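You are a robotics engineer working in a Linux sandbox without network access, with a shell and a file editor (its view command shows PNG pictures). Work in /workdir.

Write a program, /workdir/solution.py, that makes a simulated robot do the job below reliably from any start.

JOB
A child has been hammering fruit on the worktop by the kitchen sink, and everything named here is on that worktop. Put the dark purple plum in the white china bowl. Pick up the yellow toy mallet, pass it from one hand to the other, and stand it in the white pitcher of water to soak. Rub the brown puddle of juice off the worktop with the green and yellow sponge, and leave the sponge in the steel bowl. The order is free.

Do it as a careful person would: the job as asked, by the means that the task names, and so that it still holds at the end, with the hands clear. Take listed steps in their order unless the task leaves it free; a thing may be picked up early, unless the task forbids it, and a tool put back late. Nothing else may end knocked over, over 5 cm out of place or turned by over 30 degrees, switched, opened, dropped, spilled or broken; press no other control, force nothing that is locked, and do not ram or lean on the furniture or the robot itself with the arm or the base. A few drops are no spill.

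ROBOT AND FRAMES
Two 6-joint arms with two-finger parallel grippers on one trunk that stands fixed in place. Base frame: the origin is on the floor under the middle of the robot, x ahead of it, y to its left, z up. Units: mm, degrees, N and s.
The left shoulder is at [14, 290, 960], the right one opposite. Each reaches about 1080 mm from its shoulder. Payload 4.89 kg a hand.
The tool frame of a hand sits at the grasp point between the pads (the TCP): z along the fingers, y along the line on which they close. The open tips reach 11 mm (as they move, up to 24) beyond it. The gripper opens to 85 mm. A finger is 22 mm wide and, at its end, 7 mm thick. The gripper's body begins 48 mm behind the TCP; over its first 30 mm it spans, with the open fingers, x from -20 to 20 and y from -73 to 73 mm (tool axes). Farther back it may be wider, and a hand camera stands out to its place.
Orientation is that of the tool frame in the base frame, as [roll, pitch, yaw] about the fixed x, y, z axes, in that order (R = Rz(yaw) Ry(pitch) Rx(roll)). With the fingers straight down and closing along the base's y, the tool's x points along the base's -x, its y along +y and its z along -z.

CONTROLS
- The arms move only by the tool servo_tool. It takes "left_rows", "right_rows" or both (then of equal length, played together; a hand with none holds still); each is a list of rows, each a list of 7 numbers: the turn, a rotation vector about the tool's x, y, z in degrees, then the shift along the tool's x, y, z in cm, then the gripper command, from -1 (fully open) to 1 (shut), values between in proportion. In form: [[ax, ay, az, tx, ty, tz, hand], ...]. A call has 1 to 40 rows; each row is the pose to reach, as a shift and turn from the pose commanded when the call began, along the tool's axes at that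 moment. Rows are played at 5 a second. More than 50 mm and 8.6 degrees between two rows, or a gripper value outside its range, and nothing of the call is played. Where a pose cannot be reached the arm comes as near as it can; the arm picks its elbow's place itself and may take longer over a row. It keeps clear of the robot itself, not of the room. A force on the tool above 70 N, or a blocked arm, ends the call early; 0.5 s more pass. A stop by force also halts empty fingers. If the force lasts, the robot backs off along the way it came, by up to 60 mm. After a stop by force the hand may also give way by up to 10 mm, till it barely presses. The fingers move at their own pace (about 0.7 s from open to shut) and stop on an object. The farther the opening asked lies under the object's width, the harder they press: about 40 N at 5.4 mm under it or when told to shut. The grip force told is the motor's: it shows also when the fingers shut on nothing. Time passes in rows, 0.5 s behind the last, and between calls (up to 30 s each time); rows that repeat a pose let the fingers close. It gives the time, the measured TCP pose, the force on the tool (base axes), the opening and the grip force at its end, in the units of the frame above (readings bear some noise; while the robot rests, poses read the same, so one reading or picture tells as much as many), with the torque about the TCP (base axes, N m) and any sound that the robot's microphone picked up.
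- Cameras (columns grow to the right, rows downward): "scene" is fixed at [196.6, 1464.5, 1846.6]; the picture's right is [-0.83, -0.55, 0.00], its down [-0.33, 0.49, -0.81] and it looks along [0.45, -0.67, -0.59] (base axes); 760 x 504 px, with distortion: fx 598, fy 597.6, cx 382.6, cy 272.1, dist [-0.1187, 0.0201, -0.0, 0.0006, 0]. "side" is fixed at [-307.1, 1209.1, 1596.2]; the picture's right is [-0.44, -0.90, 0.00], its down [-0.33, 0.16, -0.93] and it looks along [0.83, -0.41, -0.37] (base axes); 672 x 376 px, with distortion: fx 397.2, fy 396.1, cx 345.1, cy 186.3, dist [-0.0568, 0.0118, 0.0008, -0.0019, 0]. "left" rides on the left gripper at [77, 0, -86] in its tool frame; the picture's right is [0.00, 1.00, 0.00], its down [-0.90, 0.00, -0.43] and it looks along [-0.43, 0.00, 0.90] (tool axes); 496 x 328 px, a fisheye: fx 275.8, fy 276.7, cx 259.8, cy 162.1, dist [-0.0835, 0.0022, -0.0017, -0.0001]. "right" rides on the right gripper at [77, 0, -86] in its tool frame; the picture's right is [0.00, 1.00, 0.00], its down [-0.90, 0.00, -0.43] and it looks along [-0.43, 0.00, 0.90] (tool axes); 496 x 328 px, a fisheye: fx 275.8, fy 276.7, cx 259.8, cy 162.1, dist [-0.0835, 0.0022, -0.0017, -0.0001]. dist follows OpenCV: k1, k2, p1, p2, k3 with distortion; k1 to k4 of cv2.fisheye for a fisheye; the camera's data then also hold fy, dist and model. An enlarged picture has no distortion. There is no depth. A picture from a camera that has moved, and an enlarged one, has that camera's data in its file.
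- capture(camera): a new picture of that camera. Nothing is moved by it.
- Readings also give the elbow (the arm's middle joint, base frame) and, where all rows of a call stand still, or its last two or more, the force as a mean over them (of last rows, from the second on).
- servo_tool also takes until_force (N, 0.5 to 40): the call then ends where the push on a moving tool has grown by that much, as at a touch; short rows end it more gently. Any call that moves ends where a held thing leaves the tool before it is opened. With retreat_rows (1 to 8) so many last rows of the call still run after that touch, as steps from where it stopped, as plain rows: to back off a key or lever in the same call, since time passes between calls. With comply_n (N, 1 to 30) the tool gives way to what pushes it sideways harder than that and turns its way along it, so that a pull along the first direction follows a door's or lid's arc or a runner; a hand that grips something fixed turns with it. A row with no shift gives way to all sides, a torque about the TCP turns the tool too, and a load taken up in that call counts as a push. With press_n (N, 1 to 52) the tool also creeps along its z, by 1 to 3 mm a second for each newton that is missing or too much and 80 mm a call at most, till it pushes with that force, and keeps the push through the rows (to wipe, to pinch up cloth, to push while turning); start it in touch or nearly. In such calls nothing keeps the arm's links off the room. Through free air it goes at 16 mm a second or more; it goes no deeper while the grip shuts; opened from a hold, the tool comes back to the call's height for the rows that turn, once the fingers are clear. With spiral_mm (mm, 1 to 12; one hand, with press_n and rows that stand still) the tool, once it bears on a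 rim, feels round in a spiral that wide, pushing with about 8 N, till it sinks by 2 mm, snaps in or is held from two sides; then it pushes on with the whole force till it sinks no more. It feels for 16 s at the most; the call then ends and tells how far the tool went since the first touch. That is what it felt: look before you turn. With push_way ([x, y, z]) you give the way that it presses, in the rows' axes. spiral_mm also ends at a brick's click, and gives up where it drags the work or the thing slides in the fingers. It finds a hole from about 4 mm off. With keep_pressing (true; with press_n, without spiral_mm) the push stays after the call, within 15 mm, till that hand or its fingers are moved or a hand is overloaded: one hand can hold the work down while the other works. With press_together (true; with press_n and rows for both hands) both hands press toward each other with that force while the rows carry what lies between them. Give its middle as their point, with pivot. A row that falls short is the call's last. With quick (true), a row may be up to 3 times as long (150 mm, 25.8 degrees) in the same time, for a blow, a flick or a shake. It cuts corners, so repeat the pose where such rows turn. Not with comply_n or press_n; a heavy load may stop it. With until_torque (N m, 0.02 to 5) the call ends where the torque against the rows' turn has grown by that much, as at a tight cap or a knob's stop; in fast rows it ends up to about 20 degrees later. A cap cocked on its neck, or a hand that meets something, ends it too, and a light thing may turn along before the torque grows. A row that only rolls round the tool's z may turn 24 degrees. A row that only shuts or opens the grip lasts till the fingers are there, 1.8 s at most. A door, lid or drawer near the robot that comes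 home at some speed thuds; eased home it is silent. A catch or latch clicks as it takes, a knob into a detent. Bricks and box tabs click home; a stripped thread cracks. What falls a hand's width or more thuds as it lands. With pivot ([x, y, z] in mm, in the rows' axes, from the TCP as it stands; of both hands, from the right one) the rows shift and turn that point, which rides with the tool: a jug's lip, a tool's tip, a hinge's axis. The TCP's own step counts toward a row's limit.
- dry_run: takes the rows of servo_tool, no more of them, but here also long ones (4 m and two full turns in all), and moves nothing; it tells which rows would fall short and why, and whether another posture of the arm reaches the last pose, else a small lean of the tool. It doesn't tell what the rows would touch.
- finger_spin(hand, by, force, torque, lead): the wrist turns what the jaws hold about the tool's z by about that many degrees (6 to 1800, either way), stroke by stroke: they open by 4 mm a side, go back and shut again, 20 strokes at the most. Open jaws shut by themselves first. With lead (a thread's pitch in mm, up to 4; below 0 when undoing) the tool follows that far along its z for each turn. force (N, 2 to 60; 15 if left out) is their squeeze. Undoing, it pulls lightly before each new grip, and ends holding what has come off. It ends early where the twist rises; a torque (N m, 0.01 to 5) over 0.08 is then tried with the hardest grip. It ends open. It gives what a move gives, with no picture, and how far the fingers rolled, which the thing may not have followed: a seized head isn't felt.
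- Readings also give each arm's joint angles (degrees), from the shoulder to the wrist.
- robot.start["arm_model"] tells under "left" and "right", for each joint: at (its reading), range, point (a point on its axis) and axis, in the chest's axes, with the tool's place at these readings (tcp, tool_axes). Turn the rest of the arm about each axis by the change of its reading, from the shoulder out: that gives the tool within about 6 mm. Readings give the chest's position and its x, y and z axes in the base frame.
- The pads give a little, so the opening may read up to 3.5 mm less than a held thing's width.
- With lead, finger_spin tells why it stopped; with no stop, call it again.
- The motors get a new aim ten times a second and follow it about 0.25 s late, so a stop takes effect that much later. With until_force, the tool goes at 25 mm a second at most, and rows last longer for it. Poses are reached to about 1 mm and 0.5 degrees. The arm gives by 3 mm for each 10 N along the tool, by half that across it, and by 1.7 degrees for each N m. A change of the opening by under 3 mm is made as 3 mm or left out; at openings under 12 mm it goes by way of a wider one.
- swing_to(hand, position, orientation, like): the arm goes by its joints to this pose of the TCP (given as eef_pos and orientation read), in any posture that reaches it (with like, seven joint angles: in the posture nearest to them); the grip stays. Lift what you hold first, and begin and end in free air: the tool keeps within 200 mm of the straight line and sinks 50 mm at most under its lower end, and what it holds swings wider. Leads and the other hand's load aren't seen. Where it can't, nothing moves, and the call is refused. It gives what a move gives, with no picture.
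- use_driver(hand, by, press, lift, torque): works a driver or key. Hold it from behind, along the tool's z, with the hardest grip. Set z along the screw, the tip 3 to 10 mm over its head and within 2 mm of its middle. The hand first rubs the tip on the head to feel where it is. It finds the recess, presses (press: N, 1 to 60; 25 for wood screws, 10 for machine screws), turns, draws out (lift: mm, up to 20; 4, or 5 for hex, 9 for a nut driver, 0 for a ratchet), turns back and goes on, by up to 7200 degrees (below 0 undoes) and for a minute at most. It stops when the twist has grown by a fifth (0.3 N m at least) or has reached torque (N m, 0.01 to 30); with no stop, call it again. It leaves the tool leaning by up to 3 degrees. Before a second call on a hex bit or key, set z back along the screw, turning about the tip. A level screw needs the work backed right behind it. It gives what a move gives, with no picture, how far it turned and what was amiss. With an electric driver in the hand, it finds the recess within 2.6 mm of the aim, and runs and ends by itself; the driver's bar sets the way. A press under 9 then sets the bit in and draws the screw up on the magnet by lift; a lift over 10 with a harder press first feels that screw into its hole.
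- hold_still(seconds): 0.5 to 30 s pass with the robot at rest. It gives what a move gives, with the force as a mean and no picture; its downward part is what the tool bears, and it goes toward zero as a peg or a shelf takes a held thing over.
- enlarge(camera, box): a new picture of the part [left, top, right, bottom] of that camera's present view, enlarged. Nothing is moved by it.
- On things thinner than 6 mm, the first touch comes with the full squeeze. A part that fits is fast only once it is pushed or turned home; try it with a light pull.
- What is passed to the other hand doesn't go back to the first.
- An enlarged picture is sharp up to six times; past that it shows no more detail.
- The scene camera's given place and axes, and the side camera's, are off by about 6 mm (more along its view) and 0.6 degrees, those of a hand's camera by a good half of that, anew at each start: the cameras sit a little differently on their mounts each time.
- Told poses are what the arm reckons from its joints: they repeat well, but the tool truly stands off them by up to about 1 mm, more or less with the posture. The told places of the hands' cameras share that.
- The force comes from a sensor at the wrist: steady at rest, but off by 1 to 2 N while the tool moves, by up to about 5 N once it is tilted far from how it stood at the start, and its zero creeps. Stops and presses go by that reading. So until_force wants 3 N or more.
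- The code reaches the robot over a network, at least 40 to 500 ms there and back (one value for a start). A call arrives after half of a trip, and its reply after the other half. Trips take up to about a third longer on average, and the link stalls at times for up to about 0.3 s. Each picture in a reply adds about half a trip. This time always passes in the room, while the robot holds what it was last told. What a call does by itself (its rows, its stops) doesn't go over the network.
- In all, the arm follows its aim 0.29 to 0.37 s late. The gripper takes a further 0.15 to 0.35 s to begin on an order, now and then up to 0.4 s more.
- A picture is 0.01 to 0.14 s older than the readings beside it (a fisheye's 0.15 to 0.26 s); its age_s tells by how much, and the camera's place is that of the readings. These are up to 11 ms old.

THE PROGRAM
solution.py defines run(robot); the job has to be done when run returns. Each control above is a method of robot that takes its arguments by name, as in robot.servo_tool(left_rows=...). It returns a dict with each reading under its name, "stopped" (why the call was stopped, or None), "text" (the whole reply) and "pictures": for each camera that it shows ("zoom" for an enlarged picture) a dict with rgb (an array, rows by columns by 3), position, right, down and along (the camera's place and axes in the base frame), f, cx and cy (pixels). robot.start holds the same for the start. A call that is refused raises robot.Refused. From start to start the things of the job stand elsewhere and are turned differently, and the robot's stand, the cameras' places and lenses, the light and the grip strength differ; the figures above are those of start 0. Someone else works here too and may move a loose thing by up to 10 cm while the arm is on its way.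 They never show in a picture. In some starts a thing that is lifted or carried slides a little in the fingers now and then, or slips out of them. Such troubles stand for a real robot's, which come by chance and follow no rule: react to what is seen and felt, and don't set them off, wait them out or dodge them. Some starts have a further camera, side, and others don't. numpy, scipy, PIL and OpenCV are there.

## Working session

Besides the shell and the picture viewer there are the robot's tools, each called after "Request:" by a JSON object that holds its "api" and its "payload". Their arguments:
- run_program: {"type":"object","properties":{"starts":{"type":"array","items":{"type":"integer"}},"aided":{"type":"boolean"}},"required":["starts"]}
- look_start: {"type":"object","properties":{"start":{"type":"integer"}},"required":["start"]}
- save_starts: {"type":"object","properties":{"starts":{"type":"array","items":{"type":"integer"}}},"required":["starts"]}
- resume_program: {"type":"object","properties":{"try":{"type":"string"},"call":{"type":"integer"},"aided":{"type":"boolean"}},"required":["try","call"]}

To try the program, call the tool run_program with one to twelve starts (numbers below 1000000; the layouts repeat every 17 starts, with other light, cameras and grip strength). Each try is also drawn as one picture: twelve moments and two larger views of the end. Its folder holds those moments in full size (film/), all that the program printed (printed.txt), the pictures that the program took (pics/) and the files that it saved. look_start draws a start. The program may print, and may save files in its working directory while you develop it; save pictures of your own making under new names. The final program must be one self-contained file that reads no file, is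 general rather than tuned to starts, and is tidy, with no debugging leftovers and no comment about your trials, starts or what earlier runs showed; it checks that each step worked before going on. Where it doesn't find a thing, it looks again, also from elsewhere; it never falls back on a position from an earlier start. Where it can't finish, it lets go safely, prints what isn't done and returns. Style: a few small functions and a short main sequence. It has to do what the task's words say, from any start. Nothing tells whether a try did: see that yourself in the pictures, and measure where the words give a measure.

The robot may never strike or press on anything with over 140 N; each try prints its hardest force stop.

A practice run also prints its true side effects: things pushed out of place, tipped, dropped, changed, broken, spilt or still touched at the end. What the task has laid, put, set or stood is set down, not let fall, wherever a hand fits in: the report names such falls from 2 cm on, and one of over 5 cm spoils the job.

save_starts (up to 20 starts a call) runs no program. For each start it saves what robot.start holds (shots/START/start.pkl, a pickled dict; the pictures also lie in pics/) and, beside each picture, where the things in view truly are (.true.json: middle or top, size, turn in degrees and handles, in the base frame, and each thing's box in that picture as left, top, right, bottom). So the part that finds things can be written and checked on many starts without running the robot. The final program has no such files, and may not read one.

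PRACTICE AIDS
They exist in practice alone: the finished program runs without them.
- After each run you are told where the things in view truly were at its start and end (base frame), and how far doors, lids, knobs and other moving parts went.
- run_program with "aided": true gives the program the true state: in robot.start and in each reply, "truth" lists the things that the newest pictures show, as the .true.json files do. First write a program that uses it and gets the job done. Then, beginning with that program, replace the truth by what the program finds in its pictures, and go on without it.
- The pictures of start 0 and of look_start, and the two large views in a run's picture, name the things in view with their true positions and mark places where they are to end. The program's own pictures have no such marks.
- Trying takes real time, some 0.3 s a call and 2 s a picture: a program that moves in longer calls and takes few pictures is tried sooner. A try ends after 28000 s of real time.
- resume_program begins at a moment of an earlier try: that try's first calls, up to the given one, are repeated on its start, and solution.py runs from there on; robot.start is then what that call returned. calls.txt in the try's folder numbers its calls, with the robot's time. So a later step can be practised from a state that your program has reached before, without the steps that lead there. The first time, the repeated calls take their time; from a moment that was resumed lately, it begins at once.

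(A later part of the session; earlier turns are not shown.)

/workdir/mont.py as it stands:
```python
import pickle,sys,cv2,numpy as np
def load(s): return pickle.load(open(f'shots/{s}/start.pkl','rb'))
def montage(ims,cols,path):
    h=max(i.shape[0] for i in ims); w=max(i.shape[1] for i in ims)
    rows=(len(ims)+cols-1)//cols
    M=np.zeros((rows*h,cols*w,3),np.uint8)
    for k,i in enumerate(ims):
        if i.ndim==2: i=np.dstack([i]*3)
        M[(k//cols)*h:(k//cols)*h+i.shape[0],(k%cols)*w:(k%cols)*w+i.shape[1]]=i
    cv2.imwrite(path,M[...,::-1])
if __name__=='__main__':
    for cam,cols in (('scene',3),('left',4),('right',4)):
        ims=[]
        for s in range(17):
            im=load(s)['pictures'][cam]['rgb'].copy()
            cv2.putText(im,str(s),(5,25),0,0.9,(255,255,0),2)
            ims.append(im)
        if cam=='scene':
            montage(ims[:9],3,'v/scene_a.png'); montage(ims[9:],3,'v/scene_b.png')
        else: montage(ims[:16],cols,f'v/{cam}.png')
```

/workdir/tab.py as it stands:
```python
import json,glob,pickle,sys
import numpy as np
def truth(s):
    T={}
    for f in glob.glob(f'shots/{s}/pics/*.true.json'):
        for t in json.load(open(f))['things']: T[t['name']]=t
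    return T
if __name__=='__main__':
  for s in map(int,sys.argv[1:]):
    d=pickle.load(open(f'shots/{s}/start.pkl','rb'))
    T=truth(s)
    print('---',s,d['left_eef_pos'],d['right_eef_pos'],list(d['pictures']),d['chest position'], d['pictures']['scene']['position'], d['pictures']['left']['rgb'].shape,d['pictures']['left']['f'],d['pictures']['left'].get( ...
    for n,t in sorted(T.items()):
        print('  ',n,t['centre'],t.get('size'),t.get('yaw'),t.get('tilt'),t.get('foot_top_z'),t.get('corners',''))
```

View /workdir/v/scene_a.png

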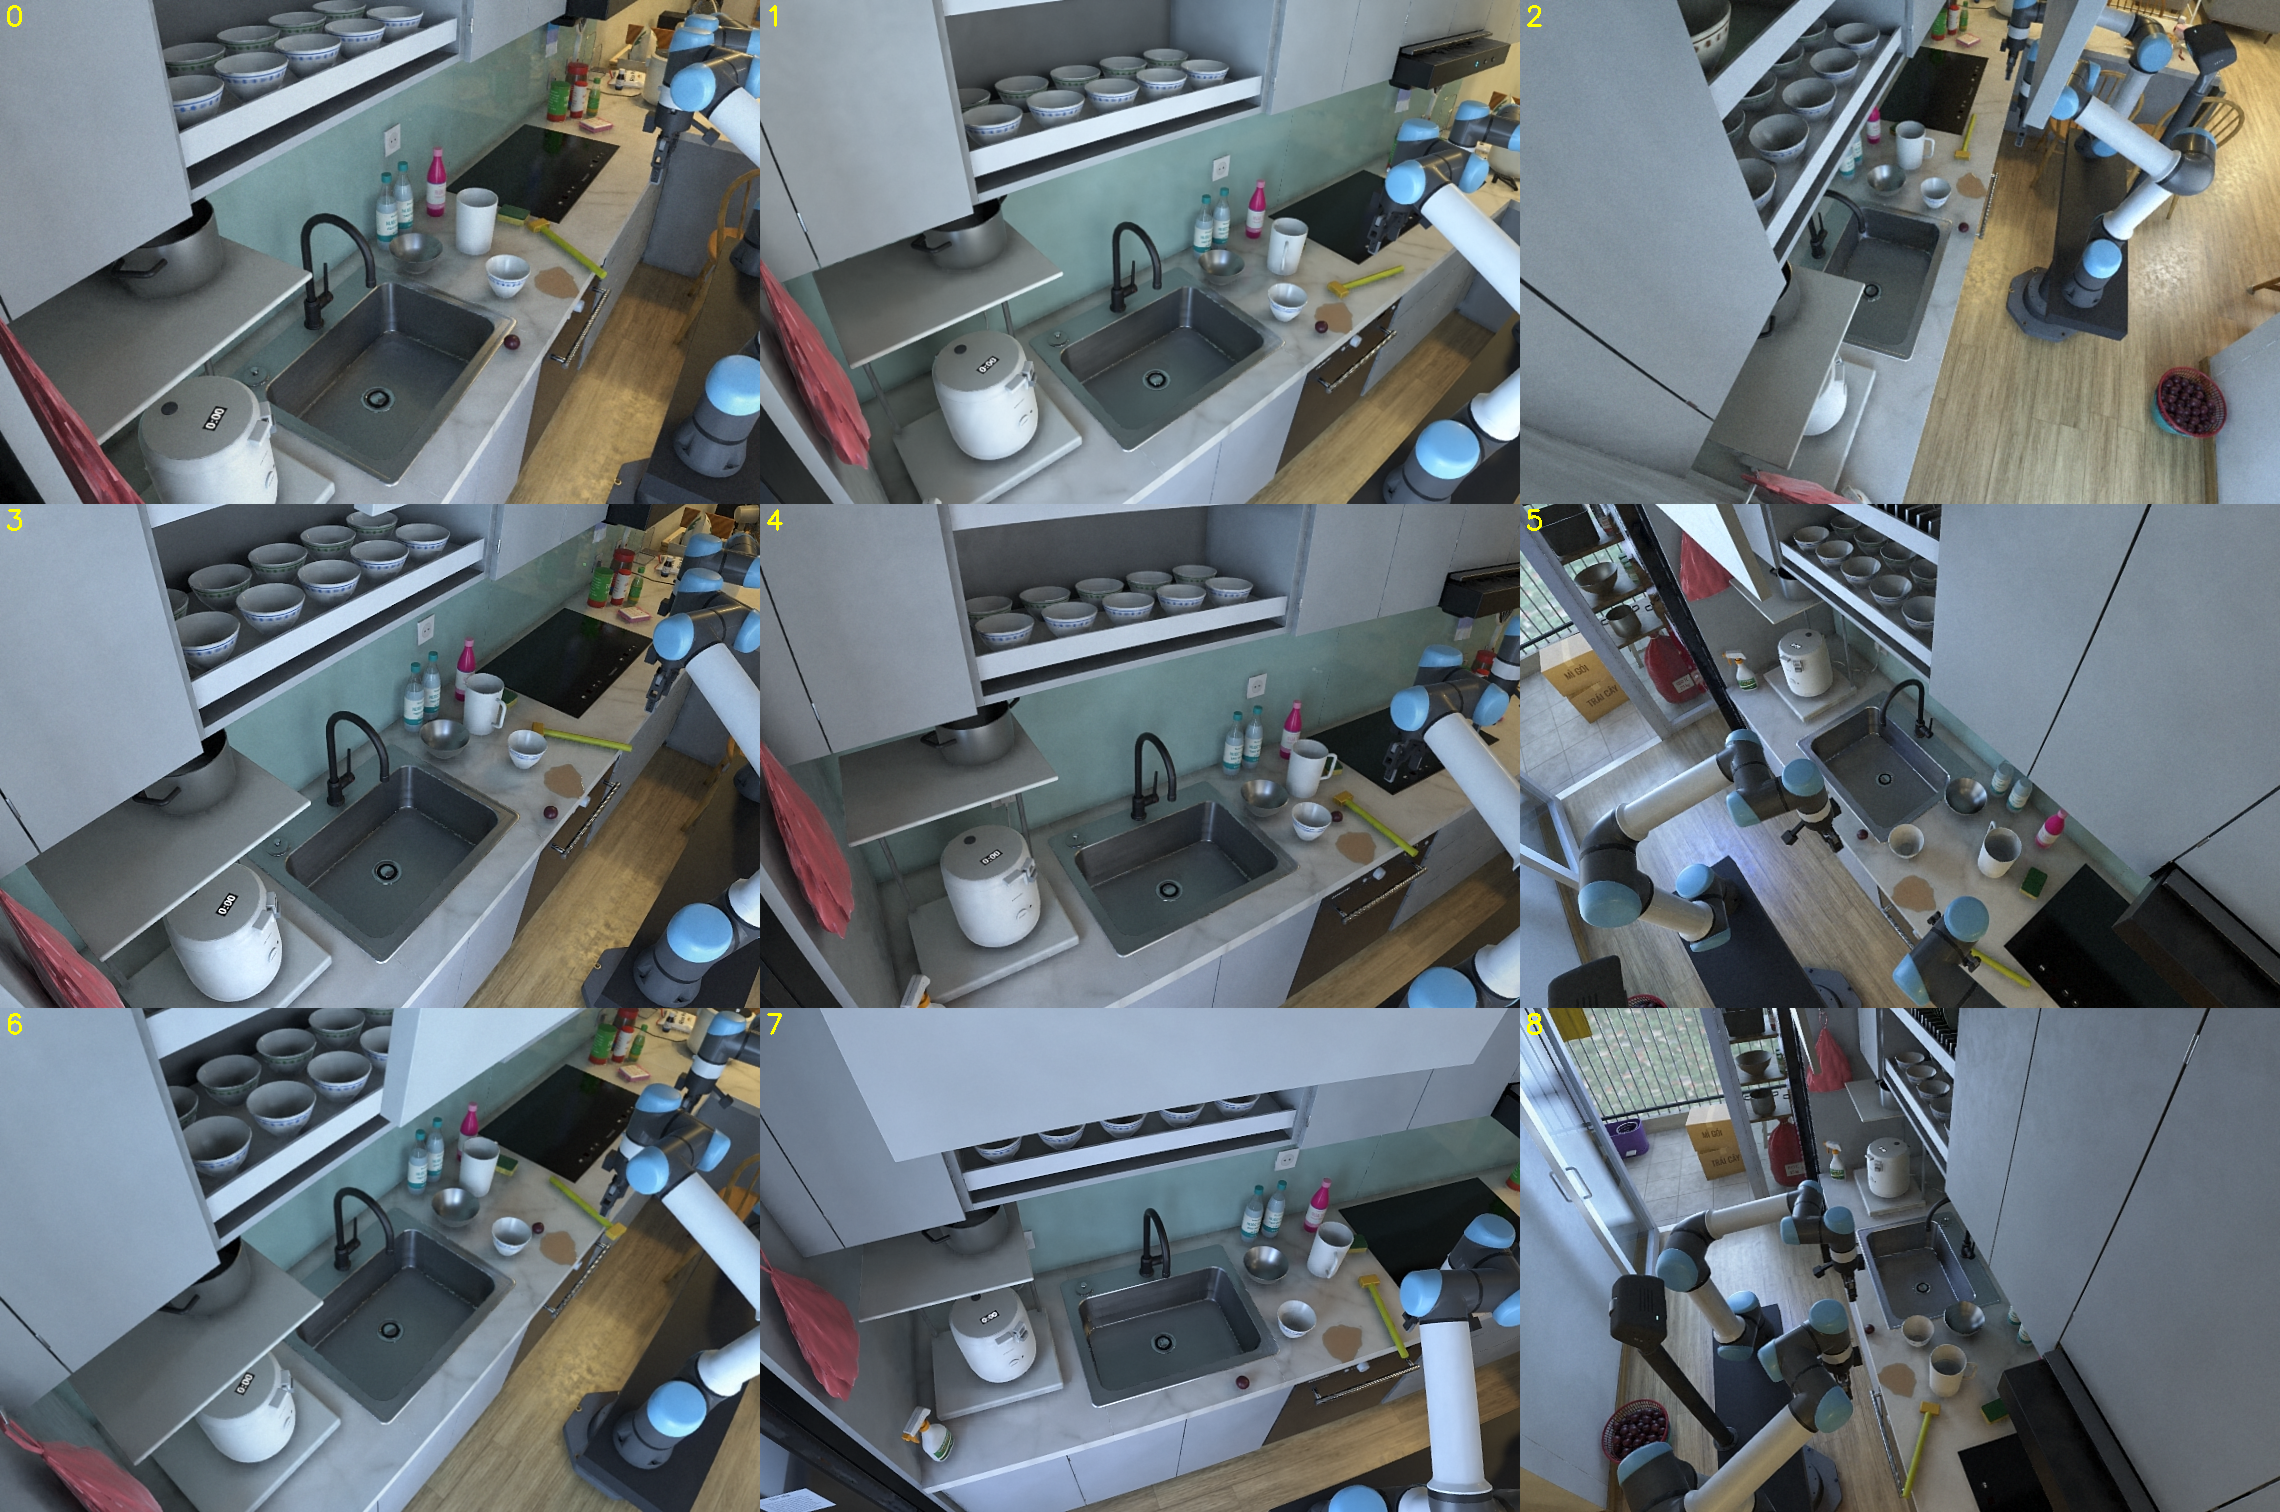

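View /workdir/v/left.png

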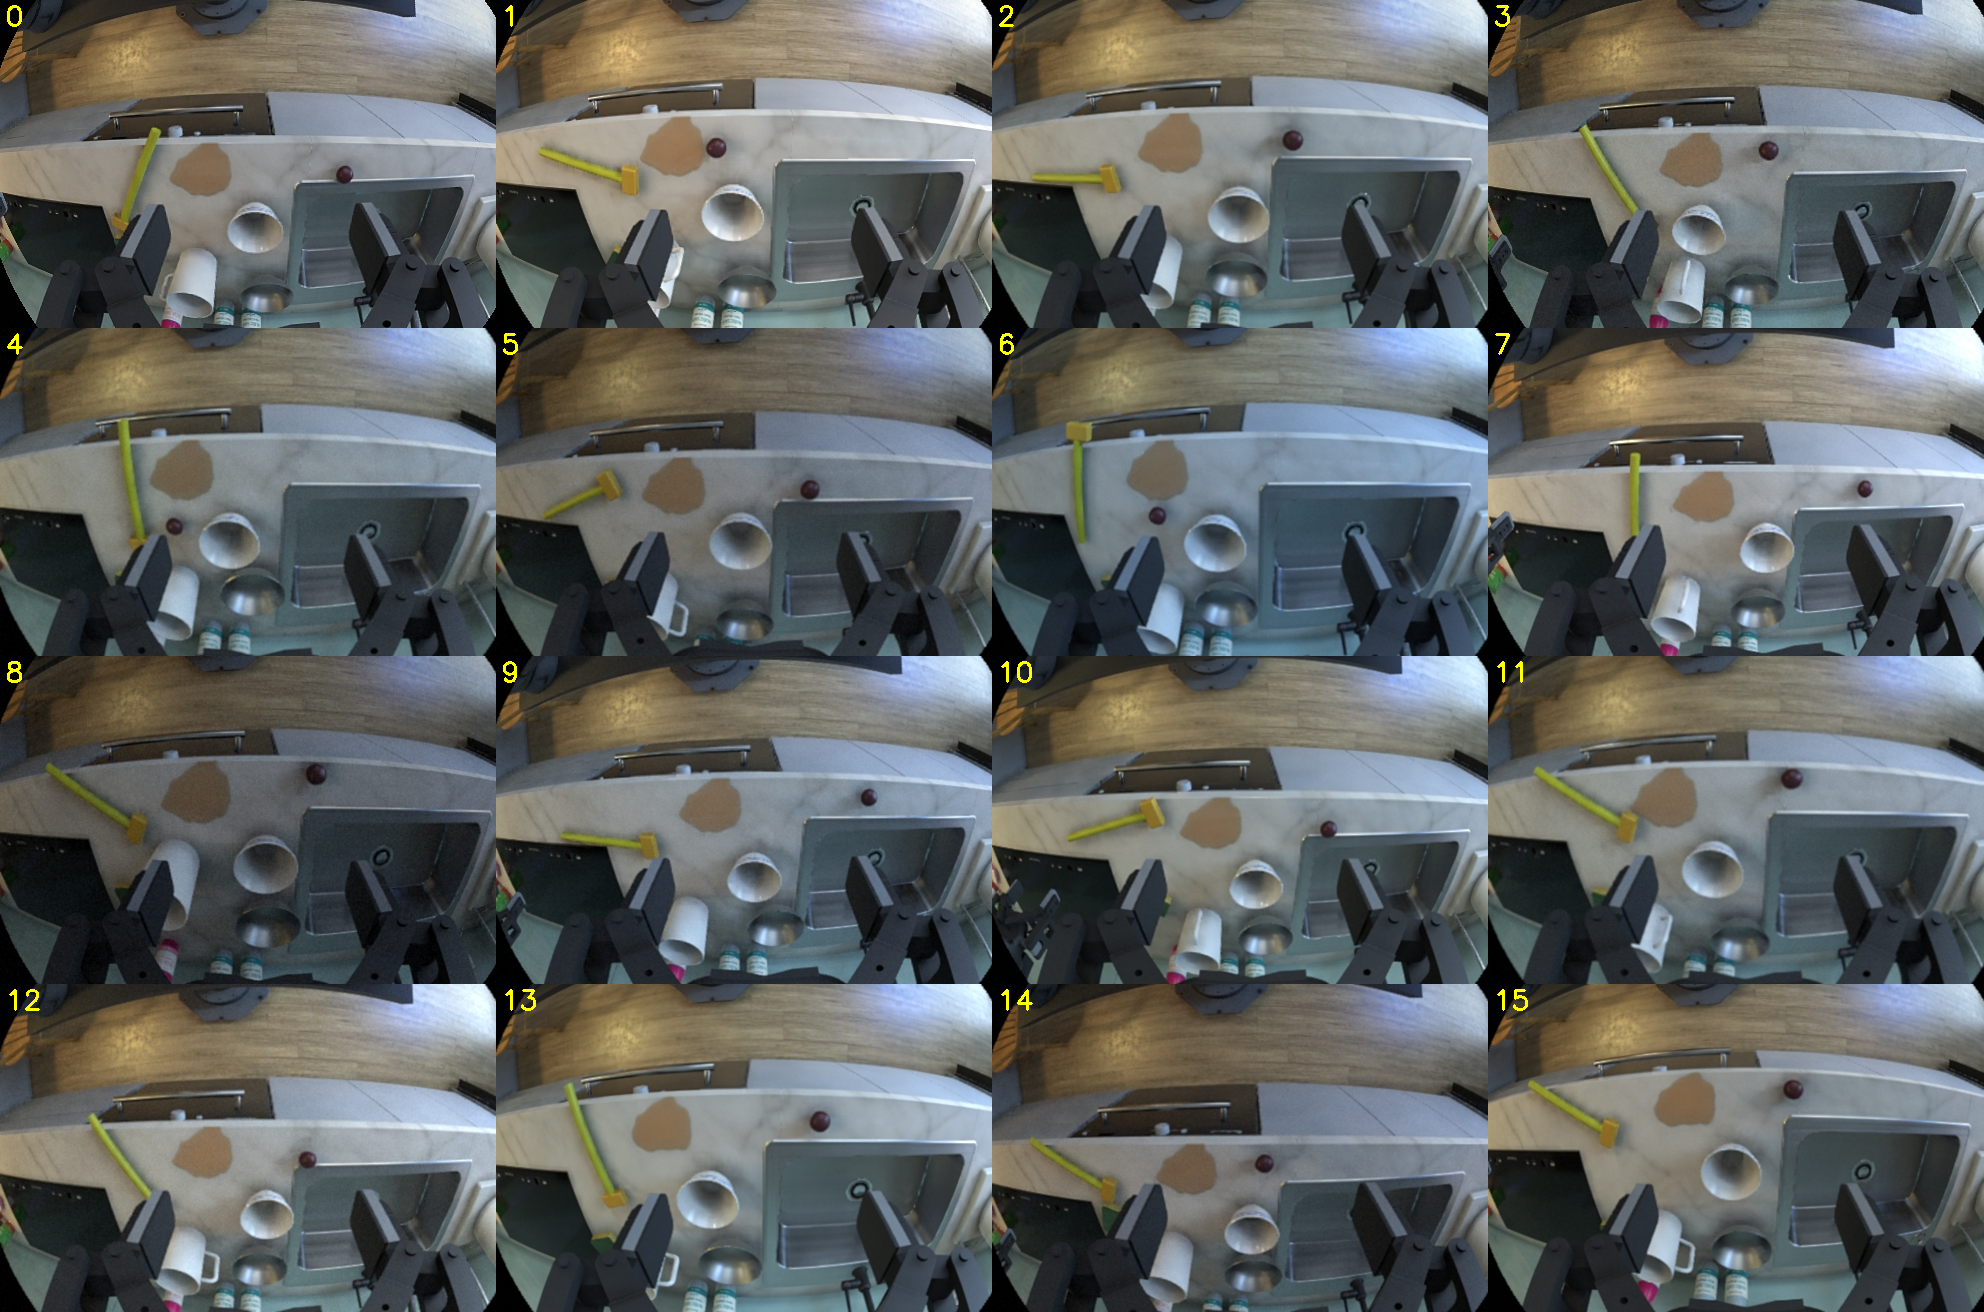

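```bash
cd /workdir; cat > geo.py <<'EOF'
import numpy as np, cv2
def project(p, X):
    X=np.asarray(X,float); d=X-np.asarray(p['position'])
    x,y,z=d@np.asarray(p['right']),d@np.asarray(p['down']),d@np.asarray(p['along'])
    k=p.get('dist'); 
    if p.get('model')=='fisheye':
        r=np.hypot(x,y)+1e-9; t=np.arctan2(r,z); s=t*(1+k[0]*t**2+k[1]*t**4+k[2]*t**6+k[3]*t**8)/r
        a,b=x*s,y*s
    else:
        a,b=x/z,y/z
        if k is not None:
            r2=a*a+b*b; s=1+k[0]*r2+k[1]*r2**2+k[4]*r2**3
            a,b=a*s+2*k[2]*a*b+k[3]*(r2+2*a*a), b*s+k[2]*(r2+2*b*b)+2*k[3]*a*b
    return np.stack([p['cx']+p['f']*a,p['cy']+p.get('fy',p['f'])*b],-1)
def ray(p,uv):
    uv=np.asarray(uv,float).reshape(-1,1,2)
    K=np.array([[p['f'],0,p['cx']],[0,p.get('fy',p['f']),p['cy']],[0,0,1]])
    if p.get('model')=='fisheye': n=cv2.fisheye.undistortPoints(uv,K,np.array(p['dist'],float))
    else: n=cv2.undistortPoints(uv,K,np.array(p.get('dist',[0,0,0,0,0]),float))
    n=n.reshape(-1,2)
    d=n[:,:1]*p['right']+n[:,1:]*p['down']+np.asarray(p['along'])
    return d/np.linalg.norm(d,axis=1,keepdims=True)
def tri(obs):
    A=np.zeros((3,3));b=np.zeros(3)
    for p,uv in obs:
        d=ray(p,uv)[0];M=np.eye(3)-np.outer(d,d);A+=M;b+=M@p['position']
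    X=np.linalg.solve(A,b)
    return X.round(0),[np.round(project(p,X)-uv,1) for p,uv in obs]
def onz(p,uv,z):
    d=ray(p,uv);o=np.asarray(p['position']);return o+d*((z-o[2])/d[:,2:])
EOF
python3 -c "
from geo import *; from mont import load
P=lambda s,c='scene': load(s)['pictures'][c]
# bottom right corner of open shelf cabinet (front)
print('cab corner',tri([(P(0),(462,60)),(P(1),(1263-760,113)),(P(4),(1286-760,635-504))]))
print('cab corner L',tri([(P(0),(190,203)),(P(1),(977-760,203)),(P(4),(982-760,697-504))]))
print('socket',tri([(P(0),(392,139)),(P(1),(1221-760,168)),(P(4),(1256-760,685-504))]))
print('pink top',tri([(P(0),(437,149)),(P(1),(1261-760,181)),(P(4),(1297-760,702-504))]))
print('bottle1',tri([(P(0),(386,174)),(P(1),(1206-760,197)),(P(4),(1238-760,713-504))]))
print('bottle2',tri([(P(0),(403,163)),(P(1),(1224-760,189)),(P(4),(1257-760,707-504))]))
print('spout',tri([(P(0),(370,286)),(P(1),(1157-760,284)),(P(4),(1171-760,800-504))]))
print('tap top',tri([(P(0),(328,214)),(P(1),(1127-760,223)),(P(4),(1147-760,733-504))]))
print('hood corner',tri([(P(1),(1420-760,88)),(P(4),(1470-760,620-504))]))
print('edge',onz(P(0,'left'),[(100,139),(250,137),(400,142)],820))
print('sink',onz(P(0,'left'),[(294,182),(474,177),(288,290)],820))
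print('hob',onz(P(0,'right'),[(20,196),(209,208)],820))
"

```

```text
cab corner (array([ 757.,  322., 1475.]), [array([-0.5, -0.9]), array([0.7, 1.9]), array([-0.4, -1.1])])
cab corner L (array([ 765., 1054., 1485.]), [array([-2.5, -8. ]), array([1. , 1.1]), array([-0.4,  4.6])])
socket (array([1085.,   83., 1131.]), [array([-0.8, -1.7]), array([1.1, 1.2]), array([-0.7,  0.2])])
pink top (array([1003.,  -47., 1071.]), [array([-0.9, -1.8]), array([1.3, 1.7]), array([-0.8, -0.2])])
bottle1 (array([1026.,  206., 1085.]), [array([-1.2, -1.7]), array([2. , 1.3]), array([-1.3,  0.1])])
bottle2 (array([1016.,  132., 1093.]), [array([-1.1, -2. ]), array([1.7, 1.7]), array([-1.1, -0. ])])
spout (array([ 802.,  609., 1047.]), [array([-1.2, -3.1]), array([1.8, 4.8]), array([-1.2, -2.2])])
tap top (array([ 886.,  639., 1218.]), [array([-1.9, -3.2]), array([2.9, 2.3]), array([-1.8,  0.3])])
hood corner (array([ 735., -511., 1398.]), [array([0.1, 1.8]), array([-0. , -1.9])])
edge [[ 467.70024848 -220.60114999  820.        ]
 [ 472.70898282  158.21999824  820.        ]
 [ 478.8404639   518.18365963  820.        ]]
sink [[583.19476051 258.5192346  820.        ]
 [585.73394405 866.24149777 820.        ]
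 [991.81101443 270.31823703 820.        ]]
hob [[  676.57159896 -1005.20560446   820.        ]
 [  658.9724073   -242.20316612   820.        ]]
```

Request:
{"api": "save_starts", "payload": {"starts": [17,18,19,37,55,107,1000,5003,77777,123456]}}

```text
shots/17: start.pkl, pics/000_scene.true.json, pics/000_right.true.json, pics/000_left.true.json, pics/000_side.true.json
shots/18: start.pkl, pics/000_scene.true.json, pics/000_right.true.json, pics/000_left.true.json, pics/000_side.true.json
shots/19: start.pkl, pics/000_scene.true.json, pics/000_right.true.json, pics/000_left.true.json, pics/000_side.true.json
shots/37: start.pkl, pics/000_scene.true.json, pics/000_right.true.json, pics/000_left.true.json, pics/000_side.true.json
shots/55: start.pkl, pics/000_scene.true.json, pics/000_right.true.json, pics/000_left.true.json, pics/000_side.true.json
shots/107: start.pkl, pics/000_scene.true.json, pics/000_right.true.json, pics/000_left.true.json, pics/000_side.true.json
shots/1000: start.pkl, pics/000_scene.true.json, pics/000_right.true.json, pics/000_left.true.json, pics/000_side.true.json
shots/5003: start.pkl, pics/000_scene.true.json, pics/000_right.true.json, pics/000_left.true.json, pics/000_side.true.json
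shots/77777: start.pkl, pics/000_scene.true.json, pics/000_right.true.json, pics/000_left.true.json, pics/000_side.true.json
shots/123456: start.pkl, pics/000_scene.true.json, pics/000_right.true.json, pics/000_left.true.json, pics/000_side.true.json
```

```bash
cd /workdir; python3 tab.py 17 18 37 1000 123456 | cut -c1-170 | grep -v -e stand -e sponge; python3 -c "
from mont import *
for s in [0,1,2,17,18,19,37,55,107,1000,5003,77777,123456]:
    d=load(s); print(s,s%17,[(c,p['f'],p['cx'],p['rgb'].shape[:2]) for c,p in d['pictures'].items()])
"
```

```text
--- 17 [415.6, 228.5, 1274.2] [448.4, -153.8, 1243.8] ['scene', 'right', 'left', 'side'] [0.0, 0.0, 959.9] [  41.1 1189.9 2007.4] (328, 496, 3) 275.8 fisheye
   plum [555.0, 375.0, 840.0] [42.0, 42.0, 39.0] -40.0 0 [820.0, 859.0] 
   steel bowl [941.0, 200.0, 856.0] [160.0, 152.0, 71.0] 89.0 0 [820.0, 891.0] 
   sugar bowl [665.0, 170.0, 863.0] [124.0, 118.0, 86.0] 96.0 0 [820.0, 906.0] 
   toy mallet [585.0, -138.0, 832.0] [70.0, 331.0, 26.0] -117.0 0 [819.0, 845.0] 
   white pitcher [855.0, -20.0, 905.0] [168.0, 118.0, 170.0] 107.0 0 [820.0, 990.0] 
--- 18 [340.5, 186.9, 1296.9] [372.6, -108.7, 1299.1] ['scene', 'right', 'left', 'side'] [-0.1, -0.0, 960.0] [ 447.9 -380.2 2101. ] (328, 496, 3) 275.8 fisheye
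   plum [546.0, 145.0, 840.0] [42.0, 42.0, 39.0] 101.0 0 [820.0, 859.0] 
   steel bowl [934.0, 198.0, 856.0] [160.0, 152.0, 71.0] 172.0 0 [820.0, 891.0] 
   sugar bowl [668.0, 176.0, 863.0] [124.0, 118.0, 86.0] -93.0 0 [820.0, 906.0] 
   toy mallet [597.0, -211.0, 832.0] [70.0, 331.0, 26.0] -12.0 0 [819.0, 845.0] 
   white pitcher [831.0, -16.0, 905.0] [168.0, 118.0, 170.0] -57.0 0 [820.0, 990.0] 
--- 37 [370.0, 116.0, 1254.4] [437.8, -181.9, 1250.8] ['scene', 'right', 'left', 'side'] [-0.2, 0.1, 960.0] [-175.8 1155.8 1830.6] (328, 496, 3) 275.8 fisheye
   plum [518.0, 167.0, 840.0] [42.0, 42.0, 39.0] -139.0 0 [820.0, 859.0] 
   steel bowl [923.0, 133.0, 856.0] [160.0, 152.0, 71.0] 16.0 0 [820.0, 891.0] 
   sugar bowl [698.0, 11.0, 863.0] [124.0, 118.0, 86.0] 101.0 0 [820.0, 906.0] 
   toy mallet [609.0, -220.0, 832.0] [70.0, 331.0, 26.0] -62.0 0 [819.0, 845.0] 
   white pitcher [891.0, -55.0, 905.0] [168.0, 118.0, 170.0] -15.0 0 [820.0, 990.0] 
--- 1000 [441.5, 173.0, 1238.3] [359.4, -146.3, 1266.4] ['scene', 'right', 'left', 'side'] [-0.1, 0.1, 960.0] [ 420.9 -421.8 2201.8] (328, 496, 3) 275.8 fisheye
   plum [573.0, 173.0, 840.0] [42.0, 42.0, 39.0] 106.0 0 [820.0, 859.0] 
   steel bowl [907.0, 150.0, 856.0] [160.0, 152.0, 71.0] 1.0 0 [820.0, 891.0] 
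   sugar bowl [725.0, 146.0, 863.0] [124.0, 118.0, 86.0] -63.0 0 [820.0, 906.0] 
   toy mallet [601.0, -365.0, 832.0] [70.0, 331.0, 26.0] -25.0 0 [819.0, 845.0] 
   white pitcher [838.0, -89.0, 905.0] [168.0, 118.0, 170.0] 31.0 0 [820.0, 990.0] 
--- 123456 [427.1, 206.7, 1238.1] [438.5, -181.6, 1224.7] ['scene', 'right', 'left', 'side'] [-0.0, 0.0, 960.1] [-253.  1100.9 1883.7] (328, 496, 3) 275.8 fisheye
   plum [537.0, 299.0, 840.0] [42.0, 42.0, 39.0] -157.0 0 [820.0, 859.0] 
   steel bowl [890.0, 180.0, 856.0] [160.0, 152.0, 71.0] -90.0 0 [820.0, 891.0] 
   sugar bowl [681.0, 192.0, 863.0] [124.0, 118.0, 86.0] 0.0 0 [820.0, 906.0] 
   toy mallet [644.0, -266.0, 832.0] [70.0, 331.0, 26.0] 5.0 0 [819.0, 845.0] 
   white pitcher [828.0, -22.0, 905.0] [168.0, 118.0, 170.0] 1.0 0 [820.0, 990.0] 
0 0 [('scene', 598.0, 382.6, (504, 760)), ('right', 275.8, 259.8, (328, 496)), ('left', 275.8, 259.8, (328, 496)), ('side', 397.2, 345.1, (376, 672))]
1 1 [('scene', 508.3, 382.6, (504, 760)), ('right', 275.8, 259.8, (328, 496)), ('left', 275.8, 259.8, (328, 496)), ('side', 307.7, 345.1, (376, 672))]
2 2 [('scene', 418.1, 382.6, (504, 760)), ('right', 275.8, 259.8, (328, 496)), ('left', 275.8, 259.8, (328, 496)), ('side', 488.0, 345.1, (376, 672))]
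17 0 [('scene', 504.7, 382.6, (504, 760)), ('right', 275.8, 259.8, (328, 496)), ('left', 275.8, 259.8, (328, 496)), ('side', 488.0, 345.1, (376, 672))]
18 1 [('scene', 361.3, 382.6, (504, 760)), ('right', 275.8, 259.8, (328, 496)), ('left', 275.8, 259.8, (328, 496)), ('side', 386.4, 345.1, (376, 672))]
19 2 [('scene', 382.0, 382.6, (504, 760)), ('right', 275.8, 259.8, (328, 496)), ('left', 275.8, 259.8, (328, 496)), ('side', 488.0, 345.1, (376, 672))]
37 3 [('scene', 496.7, 382.6, (504, 760)), ('right', 275.8, 259.8, (328, 496)), ('left', 275.8, 259.8, (328, 496)), ('side', 488.0, 345.1, (376, 672))]
55 4 [('scene', 402.3, 382.6, (504, 760)), ('right', 275.8, 259.8, (328, 496)), ('left', 275.8, 259.8, (328, 496)), ('side', 488.0, 345.1, (376, 672))]
107 5 [('scene', 487.8, 382.6, (504, 760)), ('right', 275.8, 259.8, (328, 496)), ('left', 275.8, 259.8, (328, 496)), ('side', 488.0, 345.1, (376, 672))]
1000 14 [('scene', 355.2, 382.6, (504, 760)), ('right', 275.8, 259.8, (328, 496)), ('left', 275.8, 259.8, (328, 496)), ('side', 488.0, 345.1, (376, 672))]
5003 5 [('scene', 375.1, 382.6, (504, 760)), ('right', 275.8, 259.8, (328, 496)), ('left', 275.8, 259.8, (328, 496)), ('side', 402.1, 345.1, (376, 672))]
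77777 2 [('scene', 521.1, 382.6, (504, 760)), ('right', 275.8, 259.8, (328, 496)), ('left', 275.8, 259.8, (328, 496)), ('side', 488.0, 345.1, (376, 672))]
123456 2 [('scene', 459.2, 382.6, (504, 760)), ('right', 275.8, 259.8, (328, 496)), ('left', 275.8, 259.8, (328, 496)), ('side', 341.9, 345.1, (376, 672))]
```

```bash
cd /workdir
cat > solution.py <<'EOF'
import numpy as np, pickle, time
from scipy.spatial.transform import Rotation as Rot
DOWN=np.diag([-1.,1,-1])
def attitude(yaw=0,tilt=0): return Rot.from_euler('yz',[-tilt,yaw],degrees=True).as_matrix()@DOWN
class Arm:
    def __init__(s,robot,name): s.robot,s.name,s.grip=robot,name,-1.; s.read(robot.start)
    def read(s,r):
        s.r=r; s.pos=np.array(r[s.name+'_eef_pos']); s.rot=Rot.from_euler('xyz',r[s.name+'_orientation'],degrees=True).as_matrix(); return r
    def move(s,pos,rot=None,step=40,**kw):
        rot=s.rot if rot is None else rot
        shift=s.rot.T@(np.array(pos)-s.pos); turn=Rot.from_matrix(s.rot.T@rot).as_rotvec(degrees=True)
        n=int(max(np.linalg.norm(shift)/step,np.linalg.norm(turn)/7))+1
        rows=[[*(turn*k/n),*(shift*k/n/10),s.grip] for k in range(1,n+1)]
        return s.read(s.robot.servo_tool(**{s.name+'_rows':rows},**kw))
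    def cam_to(s,c,yaw=0,tilt=0):
        R=attitude(yaw,tilt); return s.move(np.array(c)-R@[77,0,-86],R)
def run(robot):
    import geo_inline
EOF
python3 - <<'EOF'
src=open('/workdir/solution.py').read().split('def run')[0]
open('/workdir/base0.py','w').write(src)
geo=open('/workdir/geo.py').read()
open('/workdir/solution.py','w').write(src+geo+'''
def run(robot):
    L,R=Arm(robot,'left'),Arm(robot,'right')
    T={t['name']:t for t in robot.start['truth']}
    out={}
    def snap(arm,tag):
        r=robot.capture(camera=arm.name); out[tag]=r['pictures'][arm.name]; return out[tag]
    def zoom(arm,tag,X,rad):
        p=out[tag]; X=np.array(X,float); u=project(p,X); r=rad*p['f']/np.linalg.norm(X-p['position'])
        z=robot.enlarge(camera=arm.name,box=[int(max(0,u[0]-r*1.3)),int(max(0,u[1]-r)),int(min(495,u[0]+r*1.3)),int(min(327,u[1]+r))])
        out[tag+'_z%d'%len(out)]=z['pictures']['zoom']; print(z['text'][-300:], {k:v for k,v in z['pictures']['zoom'].items() if k!='rgb'})
    r=L.cam_to([430,250,1350]); print(r['text']); print(r.keys(), r['pictures'].keys())
    snap(L,'lf')
    R.cam_to([430,-230,1350]); snap(R,'rf')
    L.cam_to([520,180,1350],0,20); snap(L,'lb')
    R.cam_to([520,-180,1350],0,20); snap(R,'rb')
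    zoom(R,'rb',T['white pitcher']['centre'],130)
    zoom(R,'rb',T['sponge']['centre'],80)
    zoom(L,'lb',T['steel bowl']['centre'],110)
    zoom(L,'lf',T['sugar bowl']['centre'],90)
    L.cam_to([350,300,1350])
    m=np.array(T['toy mallet']['centre'])
    R.cam_to([m[0]-90,m[1],1200]); snap(R,'rm'); zoom(R,'rm',m,170)
    pickle.dump((out,T),open('out.pkl','wb'))
''')
EOF
```

```text
(no output)
```

Request:
{"api": "run_program", "payload": {"starts": [1], "aided": true}}

```text
start 1: the program ran to its end; ended at 13 s after 16 calls; force stops 0; side effects: none; picture: runs/003_start1/film.png
truly, at the start (base frame, mm): plum middle [546.0, 145.0, 840.0], turned 101.0 degrees; sugar bowl middle [668.0, 176.0, 863.0], turned -93.0 degrees; toy mallet middle [597.0, -211.0, 832.0], turned -12.0 degrees; white pitcher middle [831.0, -16.0, 905.0], turned -57.0 degrees; appliance stand middle [820.0, 1135.0, 1087.0], turned -90.0 degrees; sponge middle [909.0, -192.0, 836.0]; steel bowl middle [934.0, 198.0, 856.0], turned 172.0 degrees
truly, at the end (base frame, mm): plum middle [546.0, 145.0, 840.0], turned 101.0 degrees; sugar bowl middle [668.0, 176.0, 863.0], turned -93.0 degrees; toy mallet middle [597.0, -211.0, 832.0], turned -12.0 degrees; white pitcher middle [831.0, -16.0, 905.0], turned -57.0 degrees; appliance stand middle [820.0, 1135.0, 1087.0], turned -90.0 degrees; sponge middle [909.0, -192.0, 836.0]; steel bowl middle [934.0, 198.0, 856.0], turned 172.0 degrees; hob left ring key middle [710.0, -400.0, 825.0], slid to -0.0 (shut 0.0, open 2.0); hob left minus key middle [710.0, -500.0, 825.0], slid to -0.0 (shut 0.0, open 2.0)
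truly, parts that move: hob left ring key slides from 0 (shut) to 2 (open) mm: -0 at the start, -0 to -0 on the way, -0 at the end; hob left minus key slides from 0 (shut) to 2 (open) mm: -0 at the start, -0 to -0 on the way, -0 at the end

left_finger_gap: 85.2
left_gripper_force: 0.1
left_joint angles: [4.5, -1.8, 0.0, 73.7, 71.8, 89.9, 4.5]
left_elbow: [45.9, 413.8, 1385.0]
right_eef_pos: [443.4, -168.7, 1219.5]
right_orientation: [-180.0, 0.1, 180.0]
right_ft_force: [1.2, 0.4, -0.1]
right_ft_torque: [-0.04, 0.19, 0.02]
right_finger_gap: 85.2
right_gripper_force: 0.1
right_joint angles: [16.3, -6.2, 0.0, 84.6, 78.5, 90.0, 16.3]
right_elbow: [14.2, -426.0, 1383.1]
left joints allow a turn about the tool's z of: [180.0, -170.0]
chest position: [0.2, -0.0, 960.1]
chest axes: [[1.0, 0.0, -0.0001], [0.0, 1.0, 0.0], [0.0001, 0.0, 1.0]]
dict_keys(['stopped', 'text', 'time', 'left_eef_pos', 'left_orientation', 'left_ft_force', 'left_ft_torque', 'left_finger_gap', 'left_gripper_force', 'left_joint angles', 'left_elbow', 'right_eef_pos', 'right_orientation', 'right_ft_force', 'right_ft_torque', 'right_finger_gap', 'right_gripper_force', 'right_joint angles', 'right_elbow', "left joints allow a turn about the tool's z of", 'chest position', 'chest axes', 'truth', 'pictures']) dict_keys([])
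2.33 times; it has an f, cx and cy of its own {'position': array([ 519.6, -178.7, 1350.1]), 'right': array([-1.e-04,  1.e+00,  1.e-03]), 'down': array([ 6.995e-01, -7.000e-04,  7.146e-01]), 'along': array([ 7.146e-01,  7.000e-04, -6.996e-01]), 'f': 643.7, 'cx': 6.7, 'cy': 401.1, 'age_s': 0.227}
5.34 times; it has an f, cx and cy of its own {'position': array([ 519.6, -178.7, 1350.1]), 'right': array([-1.0e-04,  1.0e+00,  1.1e-03]), 'down': array([ 0.6994, -0.0008,  0.7147]), 'along': array([ 0.7147,  0.0008, -0.6995]), 'f': 1471.8, 'cx': 283.9, 'cy': 475.9, 'age_s': 0.214}
3.86 times; it has an f, cx and cy of its own {'position': array([ 520.2,  178.8, 1351.6]), 'right': array([-0.0013,  1.    ,  0.002 ]), 'down': array([ 7.025e-01, -6.000e-04,  7.117e-01]), 'along': array([ 0.7117,  0.0023, -0.7025]), 'f': 1064.0, 'cx': 217.1, 'cy': 355.4, 'age_s': 0.236}
3.97 times; it has an f, cx and cy of its own {'position': array([ 520.2,  178.8, 1351.6]), 'right': array([-0.0013,  1.    ,  0.002 ]), 'down': array([ 7.025e-01, -6.000e-04,  7.116e-01]), 'along': array([ 0.7116,  0.0023, -0.7025]), 'f': 1093.9, 'cx': 410.4, 'cy': 237.2, 'age_s': 0.231}
1.04 times; it has an f, cx and cy of its own {'position': array([ 506.3, -210.7, 1200.5]), 'right': array([-0.0015,  1.    ,  0.0029]), 'down': array([0.9012, 0.    , 0.4332]), 'along': array([ 0.4332,  0.0033, -0.9012]), 'f': 287.9, 'cx': 252.0, 'cy': 331.2, 'age_s': 0.208}
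```

```bash
cd /workdir; ls runs/003_start1 runs/003_start1/pics; cat runs/003_start1/calls.txt | head -20; python3 -c "
from mont import *
out,T=pickle.load(open('runs/003_start1/out.pkl','rb'))
print(list(out))
montage([p['rgb'] for p in out.values()],4,'v/a.png')
"
```

```text
runs/003_start1:
calls.txt
film
film.png
out.pkl
pics
printed.txt
solution.py

runs/003_start1/pics:
000_left.json
000_left.png
000_right.json
000_right.png
000_scene.json
000_scene.png
000_side.json
000_side.png
002_left.json
002_left.png
004_right.json
004_right.png
007_left.json
007_left.png
009_right.json
009_right.png
010_zoom.json
010_zoom.png
011_zoom.json
011_zoom.png
012_zoom.json
012_zoom.png
013_zoom.json
013_zoom.png
017_right.json
017_right.png
018_zoom.json
018_zoom.png
1 1.5 s servo_tool
2 1.7 s capture
3 3.3 s servo_tool
4 3.5 s capture
5 5.3 s servo_tool
6 5.5 s capture
7 7.3 s servo_tool
8 7.5 s capture
9 7.8 s enlarge
10 8.1 s enlarge
11 8.4 s enlarge
12 8.8 s enlarge
13 10.9 s servo_tool
14 12.8 s servo_tool
15 13.0 s capture
16 13.3 s enlarge
['lf', 'rf', 'lb', 'rb', 'rb_z4', 'rb_z5', 'lb_z6', 'lf_z7', 'rm', 'rm_z9']
```

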